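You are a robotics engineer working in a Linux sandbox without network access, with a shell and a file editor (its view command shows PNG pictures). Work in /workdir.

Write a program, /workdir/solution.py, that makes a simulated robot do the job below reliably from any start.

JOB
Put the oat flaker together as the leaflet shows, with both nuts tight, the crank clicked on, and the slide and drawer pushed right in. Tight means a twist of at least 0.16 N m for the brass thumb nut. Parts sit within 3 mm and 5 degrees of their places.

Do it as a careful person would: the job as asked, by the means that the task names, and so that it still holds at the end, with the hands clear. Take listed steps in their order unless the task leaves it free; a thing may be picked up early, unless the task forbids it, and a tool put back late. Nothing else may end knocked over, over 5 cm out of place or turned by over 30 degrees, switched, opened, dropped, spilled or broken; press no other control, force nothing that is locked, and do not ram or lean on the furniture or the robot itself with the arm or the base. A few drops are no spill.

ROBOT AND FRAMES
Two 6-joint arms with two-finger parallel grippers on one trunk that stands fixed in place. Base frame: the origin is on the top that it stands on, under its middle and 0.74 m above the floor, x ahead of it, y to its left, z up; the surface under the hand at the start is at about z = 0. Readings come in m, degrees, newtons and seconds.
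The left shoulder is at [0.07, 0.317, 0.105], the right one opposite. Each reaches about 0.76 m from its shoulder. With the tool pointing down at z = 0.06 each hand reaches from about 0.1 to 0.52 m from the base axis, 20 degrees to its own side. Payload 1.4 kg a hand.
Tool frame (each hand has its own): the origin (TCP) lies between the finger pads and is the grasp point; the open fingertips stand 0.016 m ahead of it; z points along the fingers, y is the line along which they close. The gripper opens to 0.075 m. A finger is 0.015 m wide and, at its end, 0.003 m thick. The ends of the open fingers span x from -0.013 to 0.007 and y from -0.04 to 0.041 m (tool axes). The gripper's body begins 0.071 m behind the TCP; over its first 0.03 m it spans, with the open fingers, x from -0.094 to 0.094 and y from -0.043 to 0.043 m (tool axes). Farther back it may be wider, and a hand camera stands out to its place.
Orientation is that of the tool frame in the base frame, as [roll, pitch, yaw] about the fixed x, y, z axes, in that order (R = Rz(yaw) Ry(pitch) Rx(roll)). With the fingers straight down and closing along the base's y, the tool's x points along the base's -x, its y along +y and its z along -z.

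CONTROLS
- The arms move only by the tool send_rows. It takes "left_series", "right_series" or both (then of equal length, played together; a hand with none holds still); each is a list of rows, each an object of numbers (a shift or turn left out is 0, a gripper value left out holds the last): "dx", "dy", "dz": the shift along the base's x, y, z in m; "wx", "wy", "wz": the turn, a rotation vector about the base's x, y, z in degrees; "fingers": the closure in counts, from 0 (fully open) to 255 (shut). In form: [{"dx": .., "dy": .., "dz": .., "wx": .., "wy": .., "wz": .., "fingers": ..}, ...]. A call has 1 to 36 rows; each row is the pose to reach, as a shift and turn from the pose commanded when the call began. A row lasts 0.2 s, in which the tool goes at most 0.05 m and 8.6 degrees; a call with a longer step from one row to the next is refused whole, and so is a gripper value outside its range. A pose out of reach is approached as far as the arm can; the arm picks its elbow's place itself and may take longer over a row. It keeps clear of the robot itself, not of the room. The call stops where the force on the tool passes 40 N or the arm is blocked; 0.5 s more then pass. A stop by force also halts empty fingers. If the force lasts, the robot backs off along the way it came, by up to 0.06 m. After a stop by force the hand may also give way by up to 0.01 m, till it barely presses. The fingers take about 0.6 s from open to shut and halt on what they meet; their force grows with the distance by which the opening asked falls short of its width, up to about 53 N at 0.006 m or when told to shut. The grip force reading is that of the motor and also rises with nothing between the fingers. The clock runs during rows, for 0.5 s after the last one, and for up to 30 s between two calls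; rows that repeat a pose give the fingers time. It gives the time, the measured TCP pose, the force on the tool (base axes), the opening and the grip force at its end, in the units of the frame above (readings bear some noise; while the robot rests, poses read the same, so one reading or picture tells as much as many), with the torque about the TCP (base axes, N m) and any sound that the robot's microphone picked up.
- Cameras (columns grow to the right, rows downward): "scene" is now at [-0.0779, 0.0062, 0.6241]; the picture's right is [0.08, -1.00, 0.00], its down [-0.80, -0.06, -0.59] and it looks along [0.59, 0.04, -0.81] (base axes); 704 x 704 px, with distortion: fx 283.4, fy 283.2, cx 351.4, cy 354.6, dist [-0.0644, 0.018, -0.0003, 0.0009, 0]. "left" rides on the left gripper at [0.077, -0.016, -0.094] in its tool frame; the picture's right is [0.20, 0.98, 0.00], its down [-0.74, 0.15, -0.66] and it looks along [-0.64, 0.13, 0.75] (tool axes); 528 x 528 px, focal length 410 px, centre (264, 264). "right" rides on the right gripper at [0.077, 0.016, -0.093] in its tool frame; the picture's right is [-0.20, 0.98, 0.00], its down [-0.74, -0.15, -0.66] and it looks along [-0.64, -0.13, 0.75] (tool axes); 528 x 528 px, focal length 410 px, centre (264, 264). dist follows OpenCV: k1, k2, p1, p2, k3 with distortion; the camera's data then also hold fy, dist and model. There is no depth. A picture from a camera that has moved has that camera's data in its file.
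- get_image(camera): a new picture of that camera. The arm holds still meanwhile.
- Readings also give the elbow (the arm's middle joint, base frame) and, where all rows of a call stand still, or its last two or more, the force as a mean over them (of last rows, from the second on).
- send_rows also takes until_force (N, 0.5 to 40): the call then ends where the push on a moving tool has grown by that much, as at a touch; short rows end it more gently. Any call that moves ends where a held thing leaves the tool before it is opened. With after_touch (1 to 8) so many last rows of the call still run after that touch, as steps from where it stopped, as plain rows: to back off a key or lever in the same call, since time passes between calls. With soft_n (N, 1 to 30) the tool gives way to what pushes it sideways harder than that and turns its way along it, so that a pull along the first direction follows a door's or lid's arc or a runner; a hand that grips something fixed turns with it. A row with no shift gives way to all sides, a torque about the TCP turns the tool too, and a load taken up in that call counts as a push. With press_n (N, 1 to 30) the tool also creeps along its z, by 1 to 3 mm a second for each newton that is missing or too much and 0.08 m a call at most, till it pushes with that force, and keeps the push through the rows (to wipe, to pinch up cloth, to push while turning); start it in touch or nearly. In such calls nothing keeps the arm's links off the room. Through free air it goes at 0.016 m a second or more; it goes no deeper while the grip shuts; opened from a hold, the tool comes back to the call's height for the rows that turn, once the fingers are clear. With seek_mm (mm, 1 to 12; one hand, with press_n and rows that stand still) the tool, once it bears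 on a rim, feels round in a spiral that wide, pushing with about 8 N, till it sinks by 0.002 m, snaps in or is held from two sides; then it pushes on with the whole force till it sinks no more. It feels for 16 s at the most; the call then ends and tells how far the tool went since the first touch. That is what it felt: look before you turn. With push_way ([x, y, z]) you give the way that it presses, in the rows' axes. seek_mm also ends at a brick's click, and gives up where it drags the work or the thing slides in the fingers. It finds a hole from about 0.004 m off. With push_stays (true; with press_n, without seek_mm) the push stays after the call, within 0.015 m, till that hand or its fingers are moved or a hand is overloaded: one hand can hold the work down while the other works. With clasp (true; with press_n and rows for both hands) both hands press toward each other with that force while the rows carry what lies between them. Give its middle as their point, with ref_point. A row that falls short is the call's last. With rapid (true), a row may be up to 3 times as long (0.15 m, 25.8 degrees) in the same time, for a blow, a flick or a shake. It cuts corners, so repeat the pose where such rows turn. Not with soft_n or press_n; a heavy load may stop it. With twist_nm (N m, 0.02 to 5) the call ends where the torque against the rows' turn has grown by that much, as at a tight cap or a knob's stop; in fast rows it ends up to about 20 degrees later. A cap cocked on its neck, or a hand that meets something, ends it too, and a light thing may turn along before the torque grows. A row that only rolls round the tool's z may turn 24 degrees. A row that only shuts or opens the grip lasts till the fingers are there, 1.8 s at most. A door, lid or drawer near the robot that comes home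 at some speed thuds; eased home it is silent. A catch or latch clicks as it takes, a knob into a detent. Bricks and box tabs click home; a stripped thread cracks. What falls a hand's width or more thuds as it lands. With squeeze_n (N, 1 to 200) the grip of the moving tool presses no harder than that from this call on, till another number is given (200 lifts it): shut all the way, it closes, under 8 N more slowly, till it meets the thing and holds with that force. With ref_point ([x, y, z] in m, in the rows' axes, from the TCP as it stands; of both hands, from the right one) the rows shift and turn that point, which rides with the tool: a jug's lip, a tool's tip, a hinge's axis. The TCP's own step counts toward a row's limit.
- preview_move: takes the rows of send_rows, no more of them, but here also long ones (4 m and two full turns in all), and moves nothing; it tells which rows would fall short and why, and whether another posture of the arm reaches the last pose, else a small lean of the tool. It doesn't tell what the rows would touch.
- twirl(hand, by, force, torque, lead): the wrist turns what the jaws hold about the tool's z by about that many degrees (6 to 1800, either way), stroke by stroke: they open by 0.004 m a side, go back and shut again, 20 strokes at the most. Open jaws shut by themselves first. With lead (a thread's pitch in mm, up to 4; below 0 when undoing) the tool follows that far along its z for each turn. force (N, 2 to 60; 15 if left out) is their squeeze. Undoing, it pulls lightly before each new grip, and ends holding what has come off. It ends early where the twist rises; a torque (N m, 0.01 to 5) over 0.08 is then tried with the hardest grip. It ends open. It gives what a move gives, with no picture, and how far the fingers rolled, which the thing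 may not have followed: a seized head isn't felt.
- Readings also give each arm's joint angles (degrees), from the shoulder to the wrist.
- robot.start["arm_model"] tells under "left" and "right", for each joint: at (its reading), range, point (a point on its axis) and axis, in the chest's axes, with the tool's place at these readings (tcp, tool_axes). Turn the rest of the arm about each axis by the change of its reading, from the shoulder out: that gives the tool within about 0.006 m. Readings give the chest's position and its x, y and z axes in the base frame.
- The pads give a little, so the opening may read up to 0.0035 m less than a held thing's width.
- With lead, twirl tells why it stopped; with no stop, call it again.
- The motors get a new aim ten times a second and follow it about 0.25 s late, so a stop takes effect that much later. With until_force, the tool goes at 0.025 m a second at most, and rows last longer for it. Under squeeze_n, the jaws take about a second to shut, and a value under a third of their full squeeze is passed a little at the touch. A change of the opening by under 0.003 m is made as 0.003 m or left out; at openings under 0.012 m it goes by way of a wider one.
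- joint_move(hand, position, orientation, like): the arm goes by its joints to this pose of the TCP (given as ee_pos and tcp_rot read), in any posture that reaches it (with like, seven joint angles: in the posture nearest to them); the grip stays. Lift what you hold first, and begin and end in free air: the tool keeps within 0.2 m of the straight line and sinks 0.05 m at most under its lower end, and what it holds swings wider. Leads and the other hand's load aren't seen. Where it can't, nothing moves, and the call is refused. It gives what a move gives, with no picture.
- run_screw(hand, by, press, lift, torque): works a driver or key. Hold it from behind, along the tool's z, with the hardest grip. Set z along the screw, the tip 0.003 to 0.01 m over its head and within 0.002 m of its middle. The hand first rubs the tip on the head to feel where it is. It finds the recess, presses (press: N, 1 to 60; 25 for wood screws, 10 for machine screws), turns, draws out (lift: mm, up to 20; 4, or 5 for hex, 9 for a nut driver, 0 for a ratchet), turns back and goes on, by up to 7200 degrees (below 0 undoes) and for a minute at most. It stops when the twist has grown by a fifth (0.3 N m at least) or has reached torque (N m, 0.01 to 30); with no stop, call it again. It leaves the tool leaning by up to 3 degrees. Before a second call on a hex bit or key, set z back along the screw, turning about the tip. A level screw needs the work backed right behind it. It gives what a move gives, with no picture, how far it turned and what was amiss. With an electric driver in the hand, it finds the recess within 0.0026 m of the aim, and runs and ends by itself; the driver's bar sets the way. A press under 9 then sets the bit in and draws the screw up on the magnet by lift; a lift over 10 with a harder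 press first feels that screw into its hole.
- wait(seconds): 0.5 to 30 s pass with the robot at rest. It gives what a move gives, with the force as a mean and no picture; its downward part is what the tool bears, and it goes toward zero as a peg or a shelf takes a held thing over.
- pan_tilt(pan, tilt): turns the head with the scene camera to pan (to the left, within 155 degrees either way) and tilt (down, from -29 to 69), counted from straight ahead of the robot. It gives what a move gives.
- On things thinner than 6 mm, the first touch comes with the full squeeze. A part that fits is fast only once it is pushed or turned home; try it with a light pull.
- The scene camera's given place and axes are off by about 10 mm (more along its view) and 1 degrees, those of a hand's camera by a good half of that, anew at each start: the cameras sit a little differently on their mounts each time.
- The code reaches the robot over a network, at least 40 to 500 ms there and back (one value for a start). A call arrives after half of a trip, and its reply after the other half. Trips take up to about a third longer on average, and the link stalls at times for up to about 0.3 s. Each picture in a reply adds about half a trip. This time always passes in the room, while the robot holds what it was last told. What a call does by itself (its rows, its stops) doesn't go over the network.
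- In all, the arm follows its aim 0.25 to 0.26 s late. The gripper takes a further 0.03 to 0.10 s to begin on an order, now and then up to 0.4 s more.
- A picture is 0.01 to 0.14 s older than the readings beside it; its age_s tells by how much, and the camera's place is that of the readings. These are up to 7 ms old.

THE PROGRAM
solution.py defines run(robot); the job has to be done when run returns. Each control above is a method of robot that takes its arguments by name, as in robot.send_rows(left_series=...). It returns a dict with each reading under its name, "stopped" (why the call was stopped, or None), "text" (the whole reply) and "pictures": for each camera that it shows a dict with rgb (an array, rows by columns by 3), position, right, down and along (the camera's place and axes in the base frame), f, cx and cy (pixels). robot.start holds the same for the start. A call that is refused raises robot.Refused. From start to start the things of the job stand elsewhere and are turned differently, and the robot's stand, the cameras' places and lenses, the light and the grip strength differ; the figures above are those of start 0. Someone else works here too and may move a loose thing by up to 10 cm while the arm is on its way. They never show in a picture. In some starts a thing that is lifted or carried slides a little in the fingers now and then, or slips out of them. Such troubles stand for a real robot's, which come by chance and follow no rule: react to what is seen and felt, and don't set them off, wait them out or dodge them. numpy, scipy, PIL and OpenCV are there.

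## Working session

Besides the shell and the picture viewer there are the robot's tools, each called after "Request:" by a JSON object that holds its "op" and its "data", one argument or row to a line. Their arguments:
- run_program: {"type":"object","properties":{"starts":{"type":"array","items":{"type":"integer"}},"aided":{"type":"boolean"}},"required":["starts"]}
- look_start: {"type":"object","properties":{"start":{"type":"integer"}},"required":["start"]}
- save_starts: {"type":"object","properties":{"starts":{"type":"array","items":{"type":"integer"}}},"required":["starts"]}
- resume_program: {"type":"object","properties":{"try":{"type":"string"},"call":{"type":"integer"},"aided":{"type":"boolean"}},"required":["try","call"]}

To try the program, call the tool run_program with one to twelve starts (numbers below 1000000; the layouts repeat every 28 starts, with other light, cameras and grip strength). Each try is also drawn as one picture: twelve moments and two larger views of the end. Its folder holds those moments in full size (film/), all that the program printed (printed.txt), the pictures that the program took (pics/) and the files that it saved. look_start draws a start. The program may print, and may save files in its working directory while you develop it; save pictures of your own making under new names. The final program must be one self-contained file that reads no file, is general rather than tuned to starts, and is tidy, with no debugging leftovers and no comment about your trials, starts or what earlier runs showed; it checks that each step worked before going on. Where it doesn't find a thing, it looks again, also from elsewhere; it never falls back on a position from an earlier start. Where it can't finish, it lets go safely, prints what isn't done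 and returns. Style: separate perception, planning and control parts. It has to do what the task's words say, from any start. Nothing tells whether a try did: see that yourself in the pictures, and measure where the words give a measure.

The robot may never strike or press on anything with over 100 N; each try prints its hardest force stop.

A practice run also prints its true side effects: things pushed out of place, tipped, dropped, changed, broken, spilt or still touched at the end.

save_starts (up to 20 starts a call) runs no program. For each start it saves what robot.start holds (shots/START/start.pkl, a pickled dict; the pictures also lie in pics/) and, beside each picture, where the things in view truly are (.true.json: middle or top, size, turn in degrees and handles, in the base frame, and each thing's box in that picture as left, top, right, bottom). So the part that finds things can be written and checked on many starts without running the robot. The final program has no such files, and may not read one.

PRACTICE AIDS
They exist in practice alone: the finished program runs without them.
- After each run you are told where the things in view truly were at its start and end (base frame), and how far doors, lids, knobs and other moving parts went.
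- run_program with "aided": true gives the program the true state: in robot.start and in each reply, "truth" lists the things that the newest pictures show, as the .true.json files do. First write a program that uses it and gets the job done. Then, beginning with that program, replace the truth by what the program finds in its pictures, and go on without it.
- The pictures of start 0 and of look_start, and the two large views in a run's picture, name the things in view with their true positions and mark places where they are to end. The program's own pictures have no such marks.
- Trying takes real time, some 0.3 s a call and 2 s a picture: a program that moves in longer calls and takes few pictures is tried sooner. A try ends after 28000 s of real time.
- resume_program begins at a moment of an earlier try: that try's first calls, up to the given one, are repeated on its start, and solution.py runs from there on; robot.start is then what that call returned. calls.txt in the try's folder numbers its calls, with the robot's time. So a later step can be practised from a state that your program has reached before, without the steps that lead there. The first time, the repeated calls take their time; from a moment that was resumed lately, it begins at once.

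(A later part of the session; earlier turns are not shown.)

```bash
cd /workdir; cat src/h_seats.py src/i_control.py src/g_survey.py
```

```text
# =====================================================================================
# Planning: the places of the parts in the flaker, and the ways into them
# =====================================================================================

AXLE_HEIGHT, CLAMP_TOP, GUARD_TOP = SLOT_FLOOR + 9.6, CHEEK_TOP + 17, GROOVE_FLOOR + 60
THREAD_LENGTH, THREAD_PITCH = 6.5, 1.0


class Seat(Stop):
    """The place of a part, given in millimetres in the axes of the base that takes it, and the way into it.

    The part goes in by the depth along inward.  The entry lists shifts, and turns about its leading edge,
    from the pose in which that edge is at the mouth: the first, which is reached from the standoff, hovers
    over it, and the last is well in.  A part that stays behind that by more than the lag has caught on the
    rim.  The hand lets go where the part is still out by so much.  The view gives the distance, elevation
    and azimuth from which a seat is best seen; if there is one, the free hand looks on from there.  A part
    that is seen to be within the slack of its place sits in it.
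    """

    def __init__(self, base, origin, alike, inward, depth, edge, entry, out=0, way=(0, 0, 30), gap=3, push=0.0, view=None,
                 slack=2.4, standoff=None, lag=None):
        self.base, self.axes, self.edge = base, base.place[:3, :3], apply(base.place, np.add(origin, edge) * MM)
        self.inward, self.depth, self.entry = self.axes @ inward, depth * MM, np.array(entry, float)
        self.home, self.push, self.view = base.place @ pose(np.array(origin) * MM) @ alike, push, view
        self.play, self.slack, self.mouth = max(1.4 * out, 2 * push) * MM, slack * MM, self.edge - self.depth * self.inward
        self.lag = lag * MM if lag else 0.4 * (self.depth - self.out(self.at(self.entry[-1])))
        standoff = self.axes @ (-12 * inward if standoff is None else standoff) * MM
        route = [pose(standoff) @ self.at(self.entry[0]), self.at(self.entry[2]), self.at(self.entry[-1])]
        super().__init__(self.out_by(out * MM), self.axes @ way * MM, gap * MM, route, self.mouth)

    def out_by(self, length):
        return pose(-length * self.inward) @ self.home

    def at(self, row):
        moved = self.mouth + self.axes @ row[:3] * MM
        return pose(moved) @ turn(self.axes @ row[3:], 1.0) @ pose(-self.edge) @ self.home

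    def out(self, place):
        """How far the leading edge of a part in this pose still has to go."""
        return (self.edge - apply(place @ inverse(self.home), self.edge)) @ self.inward

    def resting(self, _place):
        """The pose at home that is nearest to the given one."""
        return self.home

    def guesses(self, believed):
        """Poses in which a part may have come to rest that was let go in the given one."""
        outs = sorted(np.arange(0, self.depth + 0.002, 0.004), key=lambda out: abs(out - self.out(believed)))
        return [believed] + [self.out_by(out) for out in outs[:8]]

    def holds(self, thing, out=0.0):
        """Whether a part sits as it should, if need be short of home by up to the given length."""
        place = pose(-np.clip(self.out(thing.place), 0, out) * self.inward) @ self.resting(thing.place)
        off = norm(thing.middle - apply(place, thing.shape.middle))
        return off < self.slack + 0.05 * out and norm(difference(place, thing.place)[3:]) < 4 + 40 * out


class Axle(Seat):
    """The crank's seat, in which it is free to swing."""

    def admits(self, tools):
        """Only a hand that is behind the hub can push hard enough."""
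        return (tools[:, :3, 2] @ self.inward > 0.7) & (np.linalg.norm(tools[:, :3, 3] - self.edge, axis=1) < 0.04)

    def swung(self, angle):
        return pose(self.edge) @ pose(rotation=self.axes) @ turn(Y, angle)

    def swing(self, place):
        return np.degrees(np.arctan2(*(self.axes.T @ place[:3, 2])[[0, 2]]))

    def resting(self, place):
        return self.swung(self.swing(place))

    def guesses(self, believed):
        return [self.swung(angle) for angle in sorted(range(-48, 49, 6), key=abs)] + [believed]


def slot_entry(inward, side, tilt, offset, weave):
    """Dips one edge into a slot, sweeps it to the wall on that side, weaves along it and sets the part straight."""
    rows = [(-offset, -4, 0, 1), (-offset, 0, 0, 1), (-offset, 2.6, 0, 1), (-offset / 2, 2.8, 0, 1), (0.5, 3, 0, 1),
            (3.5, 3.2, 0, 1), (4, 3.4, 0.6, 1), (4, 3.6, 1, 1), (4, 3.8, 0, 1), (4, 4, -1, 0.9), (4, 5, 0, 0.7),
            (4, 6.5, 0.4, 0.5), (3, 8.5, -0.3, 0.3), (2, 10.5, 0, 0.15)]
    across = np.cross(side, inward)
    return [np.r_[side * sweep + inward * into + across * weave * off, across * tilt * part] for sweep, into, off, part in rows]


def corner_entry(inward, sides, tilts, offsets, deep, sweep=1.0):
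    """Dips one corner in, sweeps it into the corner of the hole, and takes out the second tilt, then the first."""
    rows = [(-1, -1, -4, 1, 1), (-1, -1, 0, 1, 1), (-1, -1, 2.5, 1, 1), (0, 0, 3, 1, 1), (3, 3, 3.3, 1, 1),
            (4, 4, 3.6, 1, 0.65), (4, 4, 3.8, 1, 0.3), (4, 3, 4, 1, -0.1), (4, 2, 4.5, 0.8, -0.2), (4, 0, 5.5, 0.6, 0),
            (3, -1, 7, 0.4, 0), (2, 1, 9, 0.2, 0), (1, 0, 12, 0.05, 0), (0, 0, 15, 0, 0)]
    rows, sides = np.array(rows), np.array(sides)
    sweeps = np.where(np.arange(len(rows))[:, None] < 3, -np.array(offsets), rows[:, :2] * sweep)
    return np.c_[sweeps @ sides + np.outer(np.minimum(rows[:, 2], deep), inward), rows[:, 3:] * tilts @ np.cross(sides, inward)]


def peg_entry(inward, side, tilt, deep):
    """Hooks the low rim of a hole over a peg, draws it against the peg from that side and sets the part straight."""
    rows = [(1.5, -4, 1), (1.5, -1, 1), (1.5, 1, 1), (1, 2.2, 1), (-1.5, 2.6, 1), (-4, 3, 1), (-5, 3.5, 0.8),
            (-4, 4.5, 0.5), (-2, 0.7 * deep, 0.25), (0, deep, 0)]
    return [np.r_[side * sweep + inward * into, np.cross(side, inward) * tilt * part] for sweep, into, part in rows]


def straight_entry(inward, deep):
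    return [np.r_[inward * into, 0, 0, 0] for into in (-4, 0, deep / 3, 2 * deep / 3, deep)]


def bush_seats(frame, end, side):
    return [Seat(frame, (end * SLOT_X, side * STUD_Y, SLOT_FLOOR), alike, -Z, CHEEK_TOP - SLOT_FLOOR, 8 * end * X,
                 slot_entry(-Z, end * X, 18, 4.5, 5)) for alike in HALF_TURNS]


def roller_seats(frame, end, name):
    return [Seat(frame, (end * SLOT_X, 0, AXLE_HEIGHT), alike, -Z, CHEEK_TOP - AXLE_HEIGHT + 14, (0, 34, -15),
                 slot_entry(-Z, Y, 5, 2.5, 0) + straight_entry(-Z, 24)[-2:], gap=2, slack=5.5) for alike in KINDS[name].alike]


def guard_seats(frame, end):
    return [Seat(frame, (end * GROOVE_X, 0, GROOVE_FLOOR), alike, -Z, CHEEK_TOP - GROOVE_FLOOR, (-1.9, 43.5 * side, 0),
                 corner_entry(-Z, (-X, side * Y), (24, 6), (1.9, 1.8), 15), gap=2, slack=4)
            for alike in HALF_TURNS for side in BOTH]


def clamp_seats(frame, side):
    return [Seat(frame, (0, side * STUD_Y, CHEEK_TOP), alike, -Z, STUD_TOP - CHEEK_TOP, (0, 0, 0), peg_entry(-Z, -X, 12, 9))
            for alike in HALF_TURNS]


def nut_seats(frame, side):
    return [Seat(frame, (0, side * STUD_Y, CLAMP_TOP), alike, -Z, STUD_TOP - CLAMP_TOP, (0, 0, 0), straight_entry(-Z, 7),
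                 out=THREAD_LENGTH, gap=4) for alike in KINDS["nut"].alike]


def crank_seats(frame):
    return [Axle(frame, (-SLOT_X, -80, AXLE_HEIGHT), np.eye(4), Y, 12, (0, 0, 0), peg_entry(Y, Z, 10, 9), way=(0, -22, 12),
                 gap=4, push=2.0, slack=4.5)]


def hopper_seats(frame):
    return [Seat(frame, (0, 0, GUARD_TOP), np.eye(4), -Z, 31, (0, 0, -6), straight_entry(-Z, 33), way=(0, 0, 22), gap=5,
                 view=(0.2, 15, 45), lag=6.5)]


def slide_seats(hopper):
    return [Seat(hopper, (-HOPPER_FRONT, 0, MOUTH[0] + 0.4), np.eye(4), X, 78.2, (78.2, 25.5 * side, 0),
                 corner_entry(X, (-Z, side * Y), (12, 6), (1.5, 1.8), 7, (0.8, 0.6)), out=40, way=(-15, 0, 20),
                 view=(0.17, 20, 50)) for side in BOTH]


def drawer_seats(frame):
    return [Seat(frame, (-CHEEK_END, 0, BASE_TOP + 0.7), np.eye(4), X, 90.2, (90.2, 38.2 * side, 0),
                 np.array(slot_entry(X, side * Y, 8, 4, 0)) * [2, 1, 1, 1, 1, 1] + [0, 0, 3, 0, 0, 0], out=48,
                 way=(0, 0, 18), gap=5, view=(0.2, 25, 45), standoff=(-4, 0, 12)) for side in BOTH]


def lid_seats(hopper):
    return [Seat(hopper, (0, 0, HOPPER_TOP), alike, -Z, 6, (-53.2, 53.2 * side, -6),
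                 corner_entry(-Z, (-X, side * Y), (4, 3), (2, 2), 8, 0.5), way=(-15, 0, 15), view=(0.22, 5, 45))
            for alike in KINDS["lid"].alike for side in BOTH]
# =====================================================================================
# Control: one arm, with its friction and its errors made up for
# =====================================================================================


class Trouble(Exception):
    """A step has failed; it may be worth trying again."""


class Barred(Trouble):
    """An arm has no way to a pose, and has not moved."""


class Arm:
    """Poses here are where the tool truly is, as far as the cameras have shown."""

    FRICTION = np.array([0.23, 0.34, 0.45, 0.41, 0.33, 0.28])
    BACKLASH = np.array([0.13, 0.02, 0.0, 0.0, 0.0, 0.02])
    STIFFNESS = np.array([80, 80, 80, 10, 10, 10.0])
    FULL_OPENING = 0.075

    def __init__(self, robot, side):
        self.robot, self.side = robot, side
        self.nominal = Kinematics(robot.start["arm_model"][side])
        self.kin = Kinematics(self.nominal.description, Kinematics.USUAL_ERRORS)
        self.heading, self.trend, self.correction = np.zeros((3, 6))
        self.weight, self.centre, self.refused, self.snapped = 0.0, np.zeros(3), [], False
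        self.note(robot.start)
        self.nominal_camera = self.camera = inverse(self.read_pose) @ camera_pose(robot.start["pictures"][side])
        self.command, self.aim, self.adrift = self.read_pose, self.joints, np.inf

    def note(self, reply):
        rotation = Rotation.from_euler("xyz", reply[self.side + "_tcp_rot"], degrees=True).as_matrix()
        self.read_pose = pose(reply[self.side + "_ee_pos"], rotation)
        self.force = np.array(reply[self.side + "_ft_force"])
        self.torque = np.array(reply[self.side + "_wrist_torque"])
        self.opening, self.reply = reply[self.side + "_width"], reply
        self.snapped |= "snap" in str(reply.get("heard"))

    @property
    def joints(self):
        return self.nominal.solve(self.read_pose)[0][0] - self.BACKLASH * self.trend

    @property
    def pose(self):
        return displaced(self.kin.tool_pose(self.joints), self.correction)

    @property
    def goal(self):
        """The pose that the arm was last sent to."""
        return displaced(self.kin.tool_pose(self.aim), self.correction)

    @property
    def twist(self):
        """The torque that holds back the tool's roll: the mean of its reading and of what the joint's lag tells."""
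        lag = np.radians(self.aim[5] - self.joints[5]) * self.trend[5]
        return (self.STIFFNESS[5] * lag + abs(self.torque @ self.read_pose[:3, 2])) / 2

    def spheres(self, opening=None):
        opening = self.opening if opening is None else min(opening, self.FULL_OPENING)
        return hand_spheres(int(round(opening / MM)), int(self.nominal_camera[1, 3] / MM))

    def joints_for(self, poses):
        joints, slack = self.kin.solve([displaced(T, -self.correction) for T in poses])
        if slack.min() < -5:
            raise Trouble("the %s arm cannot reach" % self.side)
        return np.clip(joints, self.kin.low + 0.5, self.kin.high - 0.5)

    def bracing(self, joints, force, point):
        """By how much the joints' commands must lead for a point of the tool to push with a force."""
        places = self.kin.chain(joints + np.vstack([np.zeros(6), 0.01 * np.eye(6)]))[0] @ np.r_[point, 1]
        levers = (places[1:, :3] - places[0, :3]) / np.radians(0.01)
        return np.degrees(levers @ force / self.STIFFNESS)

    def _commands(self, joints, leads):
        """The poses to send, and for each the row of joints that it belongs to."""
        ahead = []
        for q, lead in zip(joints, leads):
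            self.heading, self.trend = np.clip(np.array([self.heading, self.trend]) + (q - self.aim) / 0.12, -1, 1)
            self.aim = q
            ahead.append(q + self.FRICTION * self.heading + lead)
        commands = [(self.command, 0)]
        for k, T in enumerate(self.nominal.chain(ahead)[0]):
            commands += [(step, k) for step in between(commands[-1][0], T, 0.049, 8.4)]
        return commands[1:]

    def _rows(self, poses):
        """Rows that lead through poses; their turns count on past half a turn."""
        steps = [np.zeros(6)]
        for T in poses:
            step = difference(self.command, T)
            steps.append(min(step, step - np.r_[0, 0, 0, 360 * unit(step[3:])], key=lambda each: norm(each - steps[-1])))
        return [dict(zip(("dx", "dy", "dz", "wx", "wy", "wz"), map(float, step))) for step in steps[1:]]

    def allows(self, joints):
        """Whether the robot would go through rows of joints; it keeps the arms away from itself."""
        picked = np.unique(np.linspace(len(joints) - 1, 0, 36).astype(int))
        text = self.robot.preview_move(**{self.side + "_series": self._rows(self.nominal.chain(joints[picked])[0])})["text"]
        if "fall short" in text: log("preview", len(joints), text[:5], text[text.find("("):][:100])  #D
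        return "fall short" not in text

    def play(self, joints, opening=None, forces=None, point=(0, 0, 0), **options):
        """Leads the arm through rows of joints, pushing with the forces; gives the reason if it was stopped."""
        leads = np.zeros((len(joints), 6))
        if forces is not None:
            leads += [self.bracing(q, f, point) for q, f in zip(joints, np.broadcast_to(forces, (len(joints), 3)))]
        if self.weight:
            leads += [self.bracing(q, self.weight * Z, self.centre) for q in joints]
        grips = [{} if width is None else {"fingers": float(np.clip(255 * (1 - width / self.FULL_OPENING), 0, 255))}
                 for width in np.broadcast_to(opening, len(joints))]
        commands = self._commands(joints, leads)
        for first in range(0, len(commands), 36):
            part = commands[first:first + 36]
            rows = [dict(row, **grips[k]) for row, (_, k) in zip(self._rows(T for T, _ in part), part)]
            self.note(self.robot.send_rows(**{self.side + "_series": rows}, **options))
            self.command, self.adrift = part[-1][0], self.adrift + 1
            hindrance = next((key for key in self.reply if "out of reach" in key or "leant on" in key), None)
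            if hindrance:
                self.refused.append(self.goal)
            if self.reply["stopped"] or hindrance:
                self.count_from_here()
                self.command, self.adrift = self.read_pose, np.inf
                return self.reply["stopped"] or hindrance
        return None

    def count_from_here(self):
        """Has the next move made up for friction from where the joints are, not from where they were sent."""
        self.heading, self.aim = np.zeros(6), self.joints

    def anchor(self):
        """In free air, names the commanded pose outright, since stops and long chains of shifts leave it in doubt."""
        if self.adrift < 8:
            return
        angles = Rotation.from_matrix(self.command[:3, :3]).as_euler("xyz", degrees=True)
        try:
            self.note(self.robot.joint_move(hand=self.side, position=self.command[:3, 3].tolist(), orientation=angles.tolist(),
                                            like=list(self.reply[self.side + "_joint angles"])))
            self.adrift = 0
        except self.robot.Refused:
            pass

    def through(self, poses, **options):
        return self.play(self.joints_for(poses), **options)

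    def line(self, T, step=0.02, **options):
        return self.through(between(self.goal, T, step, 300 * step), **options)

    def fingers(self, opening, **options):
        return self.play([self.aim], opening, **options)

    def settle(self, T, **options):
        """Moves straight to a pose, slowly at the end so that the joints do not overshoot."""
        self.count_from_here()
        step = difference(T, self.goal)
        length = max(norm(step[:3]), norm(step[3:]) / 400, 1e-6)
        left = [d for d in (0.0, 0.002, 0.005, 0.01, 0.018, *np.arange(0.03, length, 0.02)) if d < length]
        return self.through([displaced(T, step * d / length) for d in left[::-1]], **options)
# =====================================================================================
# Perception: taking stock of the table
# =====================================================================================


def disc(radius):
    return cv2.getStructuringElement(cv2.MORPH_ELLIPSE, (2 * radius + 1,) * 2)


def best_apart(rated, kind, count):
    """The best of some pairs of a score and a pose, leaving out those that are much the same."""
    chosen = []
    for _, place in sorted(rated, key=lambda pair: -pair[0]):
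        if len(chosen) < count and all(norm(apply(place - other, kind.shape.middle)) > 0.15 * kind.shape.radius
                                       or np.abs(place - other)[:3, :3].max() > 0.1 for other in chosen):
            chosen.append(place)
    return chosen


class Stocktaking:
    """Explains what stands out from the table in one picture, thing by thing.

    Its map is 1 where something is still unexplained, -1 on the bare table and 0 where nothing can be told,
    as beyond the table's far edge.
    """

    def __init__(self, world, picture):
        self.world, self.picture, self.back = world, picture, inverse(picture.pose)
        bare = (picture.tints[..., 0] > 0.72) & (np.abs(picture.tints[..., 1]) < 0.12)
        self.map = np.where(bare, -1, 1).astype(np.float32)
        spots = picture.on_table(np.dstack(np.meshgrid(*[np.arange(picture.size)] * 2)))
        if world.table is None:
            world.table = self._table_edges(bare, spots)
        self.beyond = (spots[..., 0] > world.table[1, 0]).astype(np.float32)
        self.map[((spots[..., :2] < world.table[0]) | (spots[..., :2] > world.table[1])).any(-1)] = 0
        for shape, T, _ in picture.blockers:
            self._cross_out(shape, T, 0.003)
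        for arm in world.arms:
            self._cross_out(arm_shape(arm), self.back, 0.0)
        for thing in world.things:
            if thing.shape.depth(apply(inverse(thing.pose), picture.pose[None, :3, 3]))[0] > 0.02:
                self._cross_out(thing.shape, self.back @ thing.pose, 0.004)

    @staticmethod
    def _table_edges(bare, spots):
        within = bare & (np.abs(spots[..., 0] - 0.5) < 0.45) & (np.abs(spots[..., 1]) < 1)
        labels = ndimage.label(cv2.morphologyEx(within.astype(np.uint8), cv2.MORPH_OPEN, disc(3)))[0]
        points = spots[labels == np.argmax(np.bincount(labels[labels > 0]))]
        return np.percentile(points[:, :2], [0.2, 99.8], axis=0) + [[0, 0.03], [-0.02, -0.03]]

    def _cross_out(self, shape, T, margin):
        pixels = margin * self.picture.f / max(apply(T, shape.middle)[2], 0.1)
        self.map[cv2.dilate(self.picture.outline(shape, T), disc(int(pixels + 1))) > 0] = 0

    def _seeds(self, kind, lying, count):
        """Spots on the table where there is a patch of about the right size."""
        step = max(0.004, kind.shape.radius / 4)
        xs, ys = (np.arange(low, high, step) for low, high in self.world.table.T)
        spots = np.array([(x, y, min(apply(lying, kind.shape.middle)[2], 0.065)) for x in xs for y in ys])
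        points = apply(self.back, spots)
        keep = (points[:, 2] > 0.05) & self.picture.inside(self.picture.project(points))
        spots, points = spots[keep], points[keep]
        pixels, radii = self.picture.project(points), kind.shape.radius * self.picture.f / points[:, 2:]
        sums = cv2.integral(np.maximum(self.map, 0))

        def mean(part):
            (a, b), (c, d) = (np.clip(pixels + sign * part * radii + 1, 0, self.picture.size).astype(int).T for sign in BOTH)
            return (sums[b, a] - sums[b, c] - sums[d, a] + sums[d, c]) / np.maximum((a - c) * (b - d), 1)

        merit, chosen = mean(0.5) - 1.3 * mean(1.6) + 0.5 * mean(1.0), []
        while len(chosen) < count and len(merit) and merit.max() > 0.03:
            chosen.append(spots[np.argmax(merit)])
            merit[np.linalg.norm(spots - chosen[-1], axis=1) < kind.shape.radius] = 0
        return chosen

    def _slide(self, shape, place, window):
        """Slides a shape's outline over the map; gives the best contrast and the pose that has it."""
        T = self.back @ place
        pixels, middle = self.picture.project(apply(T, shape.corners)), apply(place, shape.middle)
        extent = np.ptp(pixels, axis=0).max()
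        scale = 1 + int(extent // 60)
        reach = int(window * extent / scale)
        corner = np.floor(pixels.min(0)) - 4 * scale
        width, height = (np.ptp(pixels, axis=0) / scale).astype(int) + 10
        inside = self.picture.outline(shape, T, np.zeros((height, width), np.uint8), corner, scale)
        around = cv2.dilate(inside, disc(3)) - inside
        inside, around = ((mask / max(2 * mask.sum(), 1)).astype(np.float32) for mask in (inside, around))
        warp = np.c_[scale * np.eye(2), corner - reach * scale + (scale - 1) / 2]

        def overlap(image, kernel):
            patch = cv2.warpAffine(image, warp, (width + 2 * reach, height + 2 * reach),
                                   flags=cv2.INTER_LINEAR | cv2.WARP_INVERSE_MAP)
            return cv2.matchTemplate(patch, kernel, cv2.TM_CCORR)

        tall = overlap(self.beyond, inside) if middle[2] > 0.03 else 0
        _, contrast, _, best = cv2.minMaxLoc(overlap(self.map, inside - around) + tall)
        pixel = self.picture.project(apply(self.back, middle)) + scale * (np.array(best) - reach)
        return contrast, pose(self.picture.on_table(pixel, middle[2]) - middle) @ place

    def _fitted(self, kind, place):
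        """The pose that the picture's edges make of a guess, and how well they bear it out."""
        thing = Thing(kind, place)
        pixels = kind.shape.radius * self.picture.f / apply(self.back, thing.middle)[2]
        reaches = (20, 8) * int(pixels > 60) + (8,) * int(pixels > 25) + (5, 3, 2, 2)
        fit = Adjustment(self.world, [self.picture], {thing: ON_TABLE * (1 + (pixels > 60))}, hands=HAND_SPREADS / 100,
                         reaches=reaches)
        return fit.poses[thing], fit.support[thing]

    def _score(self, kind, place, support):
        outline = self.picture.outline(kind.shape, self.back @ place) > 0
        fresh = outline & (self.map > 0)
        if fresh.sum() < 0.15 * outline.sum() or not fresh.any():
            return 0.0
        odd = 0.0 if kind.tint is None else max(0.0, norm(self.picture.tints[fresh].mean(0) - kind.tint) - 0.15)
        return self._slide(kind.shape, place, 0)[0] + 0.7 * support - odd

    def candidates(self, kind, tumbled):
        """Fitted poses, each with its support, for a kind of thing that lies as it was set out, or has tumbled."""
        found = []
        for lying in kind.lying if tumbled else kind.lying[:1]:
            for spot in self._seeds(kind, lying, 6 + kind.count):
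                yaws = kind.yaws(lying, 15, 180 if tumbled else kind.facing)
                trials = [self._slide(kind.shape, kind.at(spot, yaw, lying), 0.3) for yaw in yaws]
                found += sorted(trials, key=lambda pair: -pair[0])[:3]
        found = [self._slide(kind.shape, place, 0.1) for place in best_apart(found, kind, 24)]
        return [self._fitted(kind, place) for place in best_apart(found, kind, 4 + 4 * kind.count)]

    def find(self, kinds, tumbled=False, least=0.7):
        """Lets the missing kinds compete for what is unexplained, and adds the winners to the world."""
        entries = [[np.inf, kind, *found] for kind in filter(self.world.missing, kinds)
                   for found in self.candidates(kind, tumbled)]
        while entries:
            entry = max(entries, key=lambda each: each[0])
            bound, kind, place, support = entry
            entry[0] = self._score(kind, place, support) if self.world.missing(kind) else 0.0
            if entry[0] < least:
                entries = [each for each in entries if each is not entry]
            elif entry[0] >= bound:
                log('found', kind.name, round(entry[0], 2), apply(place, kind.shape.middle) * 1e3) if self.world.frame or entry[0] < 1 else 0  #D
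                self.world.add(kind.name, place).tumbled = tumbled
                self._cross_out(kind.shape, self.back @ place, 0.004)

    def find_all(self):
        """The first stocktaking: everything lies as it was set out, the rollers and guards on their stands."""
        for least in (1.1, 1.0, 0.85, 0.7):
            self.find(SET_OUT, least=least)


def arm_shape(arm):
    """A rough hull of an arm's links, in the base frame."""
    joints = [arm.kin.mount[:3, 3], *arm.kin.chain(arm.joints)[1][0]]
    ball = np.vstack([sign * np.eye(3) for sign in BOTH] + [np.array(list(itertools.product(BOTH, repeat=3))) * 0.58]) * 0.042
    return Shape([Solid(np.vstack([a + ball, b + ball]) / MM, 0) for a, b in zip(joints, joints[1:])])
```

```bash
cd /workdir; sed -n 292,382p src/h_planning.py; cat dev/build.py; cat dev/harness.py; cat dev/full.py
```

```text
        for grasp in np.argsort(costs) if grasps is None else grasps:
            if np.isfinite(costs[grasp]):
                self.check(stop, grasp)
                if np.isfinite(costs[grasp]):
                    return True
        return False


def cheapest_moves(graspings, source, targets, halts=(), limit=np.inf, direct=True):
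    """The cheapest chain of moves from the source to a target, by way of halts on the table; or None."""
    if not targets or not any(grasping.able(source) for grasping in graspings):
        return None
    stops = [source, *halts, *targets]
    first_target, size = 1 + len(halts), len(graspings[0].kind.grasps)

    def row(k):
        return np.concatenate([grasping.costs(stops[k]) for grasping in graspings])

    costs = np.array([row(k) for k in range(len(stops))])
    links = np.array([(costs + costs[k]).min(1) for k in range(len(stops))]) + 10
    for _ in range(1200):
        links[first_target:] = np.inf
        links[0, first_target:] += 0 if direct else np.inf
        total, before = dijkstra(links, indices=0, return_predecessors=True)
        chain = [first_target + int(np.argmin(total[first_target:]))]
        if not total[chain[0]] < limit:
            return None
        while chain[0] != 0:
            chain.insert(0, before[chain[0]])
        moves, changed = [], set()
        for a, b in zip(chain, chain[1:]):
            which, grasp = divmod(int(np.argmin(costs[a] + costs[b])), size)
            moves.append(Move(graspings[which].arm, grasp, stops[a], stops[b]))
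            changed.update(k for k in (a, b) if graspings[which].check(stops[k], grasp))
        if not changed:
            return moves
        for k in changed:
            costs[k] = row(k)
            links[k] = links[:, k] = (costs + costs[k]).min(1) + 10
    return None


def free_spots(world, thing, count, shunned):
    """Points on the table, within easy reach and apart from each other and the shunned ones, where a thing has room."""
    spots = np.array([(x, y, 0.0) for x in np.arange(0.14, 0.47, 0.02) for y in np.arange(-0.5, 0.51, 0.02)])
    for point in shunned:
        spots = spots[np.linalg.norm((spots - point)[:, :2], axis=1) > 0.15 + thing.shape.radius]
    others = [other for other in world.things if other is not thing]
    others += [obstacle(world.frame.place, (-100, 70), (-155, -80), (0, 130))]
    room = np.min([np.min([other.shape.distance(apply(inverse(other.pose), spots + [0, 0, z])) for other in others], 0)
                   for z in (0.005, 0.05, 0.1)], axis=0) - thing.shape.radius
    reach = np.array([np.linalg.norm(spots - arm.kin.mount[:3, 3], axis=1) for arm in world.arms])
    merit = np.minimum(room, 0.08) - 0.5 * np.abs(reach.min(0) - 0.3) + 0.03 * (reach.max(0) < 0.42)
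    merit[(room < 0.012) | (reach.min(0) < 0.2)] = -np.inf
    chosen = []
    while len(chosen) < count and np.isfinite(merit.max()):
        chosen.append(spots[np.argmax(merit)])
        merit[np.linalg.norm(spots - chosen[-1], axis=1) < 0.1] = -np.inf
    return chosen


def table_halts(world, thing, poses, shunned=()):
    """Stops on the table for a thing that is to lie in one of these ways."""
    return [table_stop(thing, thing.kind.at(spot, yaw, lying)) for spot in free_spots(world, thing, 6, shunned)
            for lying in poses for yaw in thing.kind.yaws(lying, 22.5)]


def toppling_poses(thing):
    """Poses, short of a quarter turn from a tumbled thing's, from which it falls into one that is nearer to upright."""
    kind, up = thing.kind, thing.place[2, :3]
    poses = {tuple(T[2, :3].round()): T for T in (lying @ alike for lying in kind.lying for alike in kind.alike)}
    return [on_table(kind.shape, T @ turn(np.cross(up, T[2, :3]), 20)) for T in poses.values()
            if abs(up @ T[2, :3]) < 0.5 and (T[2, :3] - up) @ kind.lying[0][2, :3] > 0.5]


def plan_moves(world, thing, targets):
    """Moves that bring a loose thing to a target, setting it down on the way if need be, or else begin to right it."""
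    graspings = [Grasping(world, arm, thing) for arm in world.arms]
    source, toppling = table_stop(thing, thing.place), toppling_poses(thing)
    return (cheapest_moves(graspings, source, targets, limit=26)
            or cheapest_moves(graspings, source, targets, table_halts(world, thing, thing.kind.halting))
            or cheapest_moves(graspings, source, table_halts(world, thing, toppling)))


def plan_removal(world, thing, point):
    """The move that sets a loose thing down well away from a point, as a list; or None."""
    graspings = [Grasping(world, arm, thing) for arm in world.arms]
    halts = table_halts(world, thing, thing.kind.lying[:1], shunned=[point])
    return cheapest_moves(graspings, table_stop(thing, thing.place), halts)


"""build.py [out]: concatenates src into a self-contained file, without the development lines"""
import glob,sys,re,ast
out=sys.argv[1] if len(sys.argv)>1 else '/workdir/solution.py'
parts=[]
for f in sorted(glob.glob('/workdir/src/*.py')):
    parts.append('\n'.join(l for l in open(f).read().split('\n') if not l.rstrip().endswith('#D')).strip('\n'))
text='\n\n\n'.join(parts)+'\n'
tree=ast.parse(text)
open(out,'w').write(text)
# crude unused / undefined name check
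import builtins
defs={n.name for n in ast.walk(tree) if isinstance(n,(ast.FunctionDef,ast.ClassDef))}
stores={n.id for n in ast.walk(tree) if isinstance(n,ast.Name) and isinstance(n.ctx,ast.Store)}|{a.arg for n in ast.walk(tree) if isinstance(n,ast.arguments) for a in n.args+n.kwonlyargs+[x for x in (n.vararg,n.kwarg) if x]}
imps={(a.asname or a.name).split('.')[0] for n in ast.walk(tree) if isinstance(n,(ast.Import,ast.ImportFrom)) for a in n.names}
exc={n.name for n in ast.walk(tree) if isinstance(n,ast.ExceptHandler) and n.name}
loads={n.id for n in ast.walk(tree) if isinstance(n,ast.Name) and isinstance(n.ctx,ast.Load)}
attrs={n.attr for n in ast.walk(tree) if isinstance(n,ast.Attribute) and isinstance(n.ctx,ast.Load)}
print('undefined',loads-defs-stores-imps-exc-set(dir(builtins)))
print('unused defs',{d for d in defs|imps if d not in loads|attrs and not d.startswith('__') and d!='run'})
top={t.id for n in tree.body if isinstance(n,ast.Assign) for x in n.targets for t in ast.walk(x) if isinstance(t,ast.Name)}
print('unused globals',top-loads)
print('set-only attrs',{n.attr for n in ast.walk(tree) if isinstance(n,ast.Attribute) and isinstance(n.ctx,ast.Store)}-attrs)
for fn in ast.walk(tree):
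    if isinstance(fn,ast.FunctionDef):
        st={n.id for n in ast.walk(fn) if isinstance(n,ast.Name) and isinstance(n.ctx,ast.Store)}|{a.arg for a in fn.args.args if a.arg!='self'}
        ld={n.id for n in ast.walk(fn) if isinstance(n,ast.Name) and isinstance(n.ctx,ast.Load)}
        if st-ld-{'_'}: print('unused local',fn.name,st-ld-{'_'})
print('lines',text.count('\n'),'long',[i+1 for i,l in enumerate(text.split('\n')) if len(l)>125])
"""development only: loads src, logs, checkpoints, overlays"""
import os
os.environ['OMP_NUM_THREADS']=os.environ['OPENBLAS_NUM_THREADS']='1'
import glob, pickle, time, sys, json, traceback, io
for _f in sorted(glob.glob('/workdir/src/*.py')): exec(compile(open(_f).read(),_f,'exec'))
cv2.setNumThreads(1)
np.set_printoptions(precision=2,suppress=True,linewidth=170)
_log=open('log.txt','a',buffering=1); T0=time.time(); U=np.array([1e3,1e3,1e3,1,1,1])
class Spy:
    def __init__(s,robot,n=0): s._r=robot; s.start=robot.start; s.n=n; s.Refused=robot.Refused; s.t=0; s.last_truth=[]; s.keep(robot.start)
    def keep(s,r):
        s.t=r.get('t',s.t)
        if r.get('truth'): s.last_truth=r['truth']
    def __getattr__(s,name):
        f=getattr(s._r,name)
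        def g(**k):
            r=f(**k); s.n+=1; s.keep(r); s.last=r
            extra={a:b for a,b in k.items() if 'series' not in a and a!='camera'}
            if name=='preview_move': return r
            if r.get('stopped') or 'out of reach' in r.get('text','') or 'sound' in r.get('text','').lower() or VERBOSE and extra: log('  call',name,extra,'stopped:',r.get('stopped'),'|',' / '.join(l for l in r['text'].split('\n') if not l.startswith(('left_','right_','chest','head','t:','truth','left joints','right joints')))[:500])
            odd={a:b for a,b in r.items() if not a.startswith(('left_','right_','chest','head pan','truth','left joints','right joints')) and a not in ('t','text','pictures','stopped','taken','stops so far') and not a.startswith('stopped in') and 'out of reach' not in a}
            if odd and name!='preview_move': log('  ODD',name,str(odd)[:300])
            return r
        return g
SPY=None; VERBOSE=False
def log(*a):
    print('[%d %.0fs r%.0f c%.0f]'%(SPY.n,SPY.t,time.time()-T0,time.process_time()) if SPY else '',*a,file=_log)
def overlay(items,size=None,gamma=0.75):
    pic=items[0][0]; pts=[pic.project(apply(T,sh.points[visible_edges(pic,sh,T,o)])) for _,sh,T,o in items]
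    k=1.5; box=np.array([0,0,pic.size])
    if size and len(pts[0]):
        lo,hi=pts[0].min(0),pts[0].max(0); w=max((hi-lo).max()*1.5+30,160); box=np.array([*((lo+hi)/2-w/2),w]); k=size/w
    n=size or int(box[2]*k); M=np.array([[k,0,-box[0]*k],[0,k,-box[1]*k]])
    im=(255*(np.clip(cv2.warpAffine(pic.rgb,M,(n,n),flags=cv2.INTER_CUBIC),0,255)/255)**gamma).astype(np.uint8)
    for P,c in zip(pts,[(0,255,0),(0,255,255),(255,255,0),(255,0,255)]*9):
        for p in (P-box[:2])*k: cv2.circle(im,(int(p[0]*8),int(p[1]*8)),6,c,-1,cv2.LINE_AA,3)
    return im[::-1,::-1].copy() if pic.size==528 else im
def show(adj,name,size=None):
    items=adj.fit.items
    for i,pic in enumerate(dict.fromkeys(it[0] for it in items)):
        cv2.imwrite('o%04d_%s%s.jpg'%(SPY.n,name.replace(' ','_'),'_b'*i),overlay([it for it in items if it[0] is pic],size)[...,::-1])
    log('  fit',name,' '.join('%s %.2f/%d'%(t.kind.name,adj.support[t],adj.count[t]) for t in adj.things),'x',(adj.fit.x.reshape(-1,6)*U).round(1).tolist())
class _P(pickle.Pickler):
    def persistent_id(s,o):
        if isinstance(o,Spy): return ('robot',)
        if isinstance(o,Kind) and KINDS.get(o.name) is o: return ('kind',o.name)
        if isinstance(o,Shape):
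            for k in KINDS.values():
                if k.shape is o: return ('shape',k.name)
        if isinstance(o,type(log)) and globals().get(o.__name__) is o: return ('class',o.__name__)
        if isinstance(o,type) and globals().get(o.__name__) is o and o.__module__ not in sys.builtin_module_names and o.__name__ in OWN: return ('class',o.__name__)
class _U(pickle.Unpickler):
    def persistent_load(s,p): return {'robot':lambda:SPY,'kind':lambda:KINDS[p[1]],'shape':lambda:KINDS[p[1]].shape,'class':lambda:globals()[p[1]]}[p[0]]()
import re
OWN={'DevJob'}|{m for _f in glob.glob('/workdir/src/*.py') for m in re.findall(r'^class (\w+)',open(_f).read(),re.M)}
def checkpoint(job,name=''):
    with open('ck%04d.pkl'%SPY.n,'wb') as f: _P(f).dump(job)
    log('CHECKPOINT',name)
def restore(path,cls=None):
    SPY.n=int(path[-8:-4]); job=_U(open(path,'rb')).load()
    if cls: job.__class__=cls
    for a in job.arms: a.__dict__.setdefault('refused',[]); a.__dict__.setdefault('trend',a.heading.copy())
    return job
def keep(pic,name):
    if pic is not None: cv2.imwrite('o%04d_%s.jpg'%(SPY.n,name),(255*(pic.rgb[::-1,::-1,::-1]/255)**.7).astype(np.uint8),[1,97])
def start_number(): return int(re.findall(r'start(\d+)',os.getcwd())[0])
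def spy(robot):
    global SPY; SPY=Spy(robot); return SPY
NAMES={'bronze bush':'bush','long roller':'long roller','short roller':'short roller','clear guard':'guard','bearing clamp':'clamp','oat hopper':'hopper','feed slide':'slide','hopper lid':'lid','flake drawer':'drawer','brass thumb nut':'nut','flaker crank':'crank'}
def truth_in_frame(job,name):
    F=inverse(job.world.frame.place)
    return [((apply(F,t['centre'])*1e3).round(1).tolist(),round(t['yaw']),t['tilt']) for t in getattr(SPY,'last_truth',[]) if NAMES.get(t['name'])==name]
class DevJob(Job):
    until=None
    def survey(s):
        if s.world.frame is None:
            Job.survey(s); log('frame',s.world.frame.place[:2,3]*1e3,yaw_of(s.world.frame.place)); checkpoint(s,'calibrated')
    def persist(s,step):
        if step.done: return
        if step.title==s.until: raise SystemError('stop')
        Job.persist(s,step); checkpoint(s,step.title)
def go(s):
    try: s.run()
    except Exception: log(traceback.format_exc())
exec(open('/workdir/dev/harness.py').read())
def run(robot):
    go(DevJob(spy(robot)))
    import resource; log('mem',resource.getrusage(resource.RUSAGE_SELF).ru_maxrss//1024)
```

```bash
cd /workdir; cat dev/ed.py; cat dev/lg.sh; python3 dev/build.py /tmp/s.py; awk 'length>125{print FILENAME": "FNR": "$0}' src/*.py | grep -v '#D$'; grep -n "def align" -A22 src/g_perception.py
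```

```text
def sub(f,a,b):
    f='/workdir/src/'+[x for x in __import__('os').listdir('/workdir/src') if x.startswith(f)][0]
    s=open(f).read(); assert s.count(a)==1,(f,a,s.count(a)); open(f,'w').write(s.replace(a,b))
def span(f,a,b,new):
    """replace from a up to (not including) b; b=None: to the end"""
    f='/workdir/src/'+[x for x in __import__('os').listdir('/workdir/src') if x.startswith(f)][0]
    s=open(f).read(); assert s.count(a)==1,(f,a,s.count(a)); i=s.index(a); j=len(s) if b is None else s.index(b,i+1); open(f,'w').write(s[:i]+new+s[j:])
#!/bin/bash
# lg.sh run-glob [regex] [width] [from-call] [to-call]: compact log
g=$1; [[ $g == *start* ]] || g="$g*"
for d in /workdir/runs/$g/; do echo "== $(basename $d)"; sed -E -e 's/ x \[\[.*//' -e 's/ r[0-9]+ c[0-9]+\]/]/' -e 's/array\(//g' -e 's/\]\)/]/g' -e 's/ +/ /g' -e 's/([0-9]\.[0-9])[0-9]{3,}/\1/g' $d/log.txt | grep -v ' sag ' | awk -v a=${4:-0} -v b=${5:-99999} '{ if ($0 ~ /^\[[0-9]+ /) n=substr($1,2)+0; if (n>=a && n<=b) print }' | grep -E "${2:-.}" | cut -c1-${3:-170} | awk '/ preview /{p++; if (p>2) next} !/ preview /{p=0} {print}' | head -${N:-45}; done
undefined set()
unused defs set()
unused globals set()
set-only attrs set()
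unused local align {'best'}
unused local resting {'_place'}
lines 2853 long [534, 636, 1074, 1342, 1390, 1906, 1916, 1937, 2118, 2307, 2348, 2555, 2742]
src/e_world.py: 88:     ends = [row for x, width in ((-2.1, 11.5), (87.85, 4.7)) for row in pinches((x, 0, 46), X, width, [8, 4], 1, leans=leans)]
src/e_world.py: 190:         return any(norm(point - thing.middle) < 0.012 or thing.shape.distance(apply(inverse(thing.pose), point[None]))[0] < 0.002
src/g_perception.py: 186:     points = np.array([((HOPPER_FRONT + 0.1) * end, y, np.mean(MOUTH) + dz) for dz in np.arange(-9, 10) for y in range(-20, 21, 4)]) * MM
src/g_survey.py: 152:     ball = np.vstack([sign * np.eye(3) for sign in BOTH] + [np.array(list(itertools.product(BOTH, repeat=3))) * 0.58]) * 0.042
src/h_planning.py: 45:             feet, np.c_[link_points(links)[0], LINK_RADII], np.c_[placed_points(T, spheres)[0], spheres[:, 3]][spheres[:, 3] > 0.003]])
src/h_seats.py: 84:     return [np.r_[side * sweep + inward * into + across * weave * off, across * tilt * part] for sweep, into, off, part in rows]
src/h_seats.py: 94:     return np.c_[sweeps @ sides + np.outer(np.minimum(rows[:, 2], deep), inward), rows[:, 3:] * tilts @ np.cross(sides, inward)]
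src/h_seats.py: 115:                  slot_entry(-Z, Y, 5, 2.5, 0) + straight_entry(-Z, 24)[-2:], gap=2, slack=5.5) for alike in KINDS[name].alike]
src/i_control.py: 136:             self.note(self.robot.joint_move(hand=self.side, position=self.command[:3, 3].tolist(), orientation=angles.tolist(),
src/j_skills.py: 169:             picture = self.look(arm, apply(hopper.place, [0.048 * end, 0, 0.022]), 0.2, 30, yaw_of(hopper.place) + 90 * (1 + end))
src/j_skills.py: 211:         near = [thing for thing in self.world.things if thing.shape.distance(apply(inverse(thing.pose), point[None]))[0] < 0.025]
src/k_handling.py: 173:             self.lead(thing, [displaced(deeper, np.r_[0, 0, 0, sign * rocking * axis]) for axis in seat.axes.T for sign in BOTH]
src/m_job.py: 27:         ("crank", crank_seats), ("hopper", hopper_seats), ("slide", slide_seats), ("drawer", drawer_seats), ("lid", lid_seats))]
88:def align(world, picture, *anchors):
89-    """Fixes where a hand is from its picture of things whose places are known, the largest of them first."""
90-    arm, base = picture.arm, anchors[0]
91-    fits = [Adjustment(world, [picture], {}, anchors, (20, 8, 4, 3, 2, 2))]
92-    if fits[0].support[base] < 0.55:
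93-        steps = np.random.default_rng(0).normal(0, [0.002] * 3 + [1] * 3, (40, 6))
94-        guesses = [inverse(displaced(arm.pose, step) @ arm.camera) @ base.pose for step in steps]
95-        for _, T in slide_search(picture, base.shape, guesses, 24, 6, hiding_shapes(world, picture, base), 3):
96-            arm.correction = difference(fits[0].tools[arm], base.pose @ inverse(arm.camera @ T))
97-            fits.append(Adjustment(world, [picture], {}, anchors, (8, 6, 4, 3, 2, 2)))
98-    best = max(fits, key=lambda fit: fit.merit(base)).accept()
99-    picture.pose = arm.pose @ arm.camera
100-    if best.support[base] < 0.6 or len(anchors) > 1: show(best, "align")  #D
101-
102-
103-def spun(thing, yaw, offset=(0, 0, 0)):
104-    """A thing's pose after a turn about the upright through its middle, and a shift."""
105-    return pose(thing.middle + offset) @ turn(Z, yaw) @ pose(-thing.middle) @ thing.place
106-
107-
108-def table_guesses(world, picture, thing, yaws, reach, keep=4):
109-    """Poses on the table, within the reach of where a thing is believed to lie, that suit the picture."""
110-    eye, back, height = picture.pose[:3, 3], inverse(picture.pose), thing.middle[2]
--
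276:    def align_head(self, picture):
277-        """Learns from the frame how the head's camera sits, and puts right what was placed by its picture."""
278-        frame, spreads = self.world.frame, np.array([0.002, 0.002, 0.004, 0.25, 0.25, 0.25])
279-        believed = inverse(picture.pose) @ frame.place
280-        support, seen = find_anyhow(picture, FRAME, believed, 2 * spreads, 25, 10)
281-        if support < 0.5:
282-            return
283-        fit = Fit(lambda x: [(picture, FRAME, displaced(np.eye(4), x) @ believed, ())], spreads,
284-                  difference(np.eye(4), seen @ inverse(believed)))
285-        self.head_error = inverse(displaced(np.eye(4), fit.x))
286-        back, picture.pose = inverse(picture.pose), picture.pose @ self.head_error
287-        for thing in self.world.things:
288-            if thing.kind.name in KINDS and thing is not frame:
289-                spot = picture.on_table(picture.project(apply(back, thing.middle)), thing.middle[2])
290-                thing.place = spun(thing, yaw_of(picture.pose @ back), spot - thing.middle)
291-
292-    def of_hand(self, arm):
293-        picture = Picture(self.robot.get_image(camera=arm.side)["pictures"][arm.side])
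294-        arm.read_pose = picture.pose @ inverse(arm.nominal_camera)
295-        picture.arm, picture.pose = arm, arm.pose @ arm.camera
296-        return self._with_hands(picture)
297-
298-    def _with_hands(self, picture):
```

```bash
cd /workdir; grep -h TROUBLE runs/04[5-9]*/log.txt | sed 's/^\[[^]]*\] //' | sort | uniq -c | sort -rn | head -30; grep -n "GUARD_BLOCK\|^GUARD \|^REST" -A3 src/c_parts.py | head -30
```

```text
     22 TROUBLE long roller the left arm has no way there
      9 TROUBLE lid the right arm has no way there
      7 TROUBLE back guard the left arm has no way there
      6 TROUBLE slide the right arm has no way there
      6 TROUBLE back guard there is no room to put the guard down
      5 TROUBLE back guard the right arm has no way there
      4 TROUBLE drawer the drawer does not go in
      3 TROUBLE short roller the left arm has no way there
      3 TROUBLE long roller the long roller is not in its place
      3 TROUBLE long roller the fingers missed the long roller
      3 TROUBLE front left bush an arm was stopped: left hand out of reach, approached as far as the arm can
      3 TROUBLE drawer the right arm has no way there
      2 TROUBLE slide the slide does not come to lie as needed
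      2 TROUBLE long roller the long roller sits badly
      2 TROUBLE front right bush the left arm has no way there
      2 TROUBLE back left bush the left arm has no way there
      2 TROUBLE back left bush the bush is not where it lay
      2 TROUBLE back left bush the bush is no longer where it lay
      2 TROUBLE back guard the guard is not where it lay
      1 TROUBLE slide the left arm has no way there
      1 TROUBLE slide the hand cannot get at the slide
      1 TROUBLE right nut the nut is not where it lay
      1 TROUBLE right clamp the left arm has no way there
      1 TROUBLE lid the lid is not where it lay
      1 TROUBLE hopper the right arm has no way there
      1 TROUBLE hopper the hopper sits badly
      1 TROUBLE hopper the hopper is not where it lay
      1 TROUBLE hopper the hopper is no longer where it lay
      1 TROUBLE front right bush the bush is not where it lay
      1 TROUBLE front right bush the bush does not go in
105:GUARD = Shape([block((-1.9, 1.9), (-43.5, 43.5), (0, 60))], spacing=0.0015, clear=True)
106:GUARD_BLOCK = Shape([block((-38, 38), (-30, 30), (0, 17.7))])
107-NUT = Shape([rod(2, (0, 0), 11.9, (0, 16))], [circle(2, (0, 0), 4.1, z) for z in (0, 16)], 0.001)
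108-
109-FINGER_OUTLINE = np.array([(-57.9, 2.86, -43.8), (-16.65, 0.05, 1.85), (-4.2, 0.05, 15.6), (6.1, 0.05, 15.65),
```

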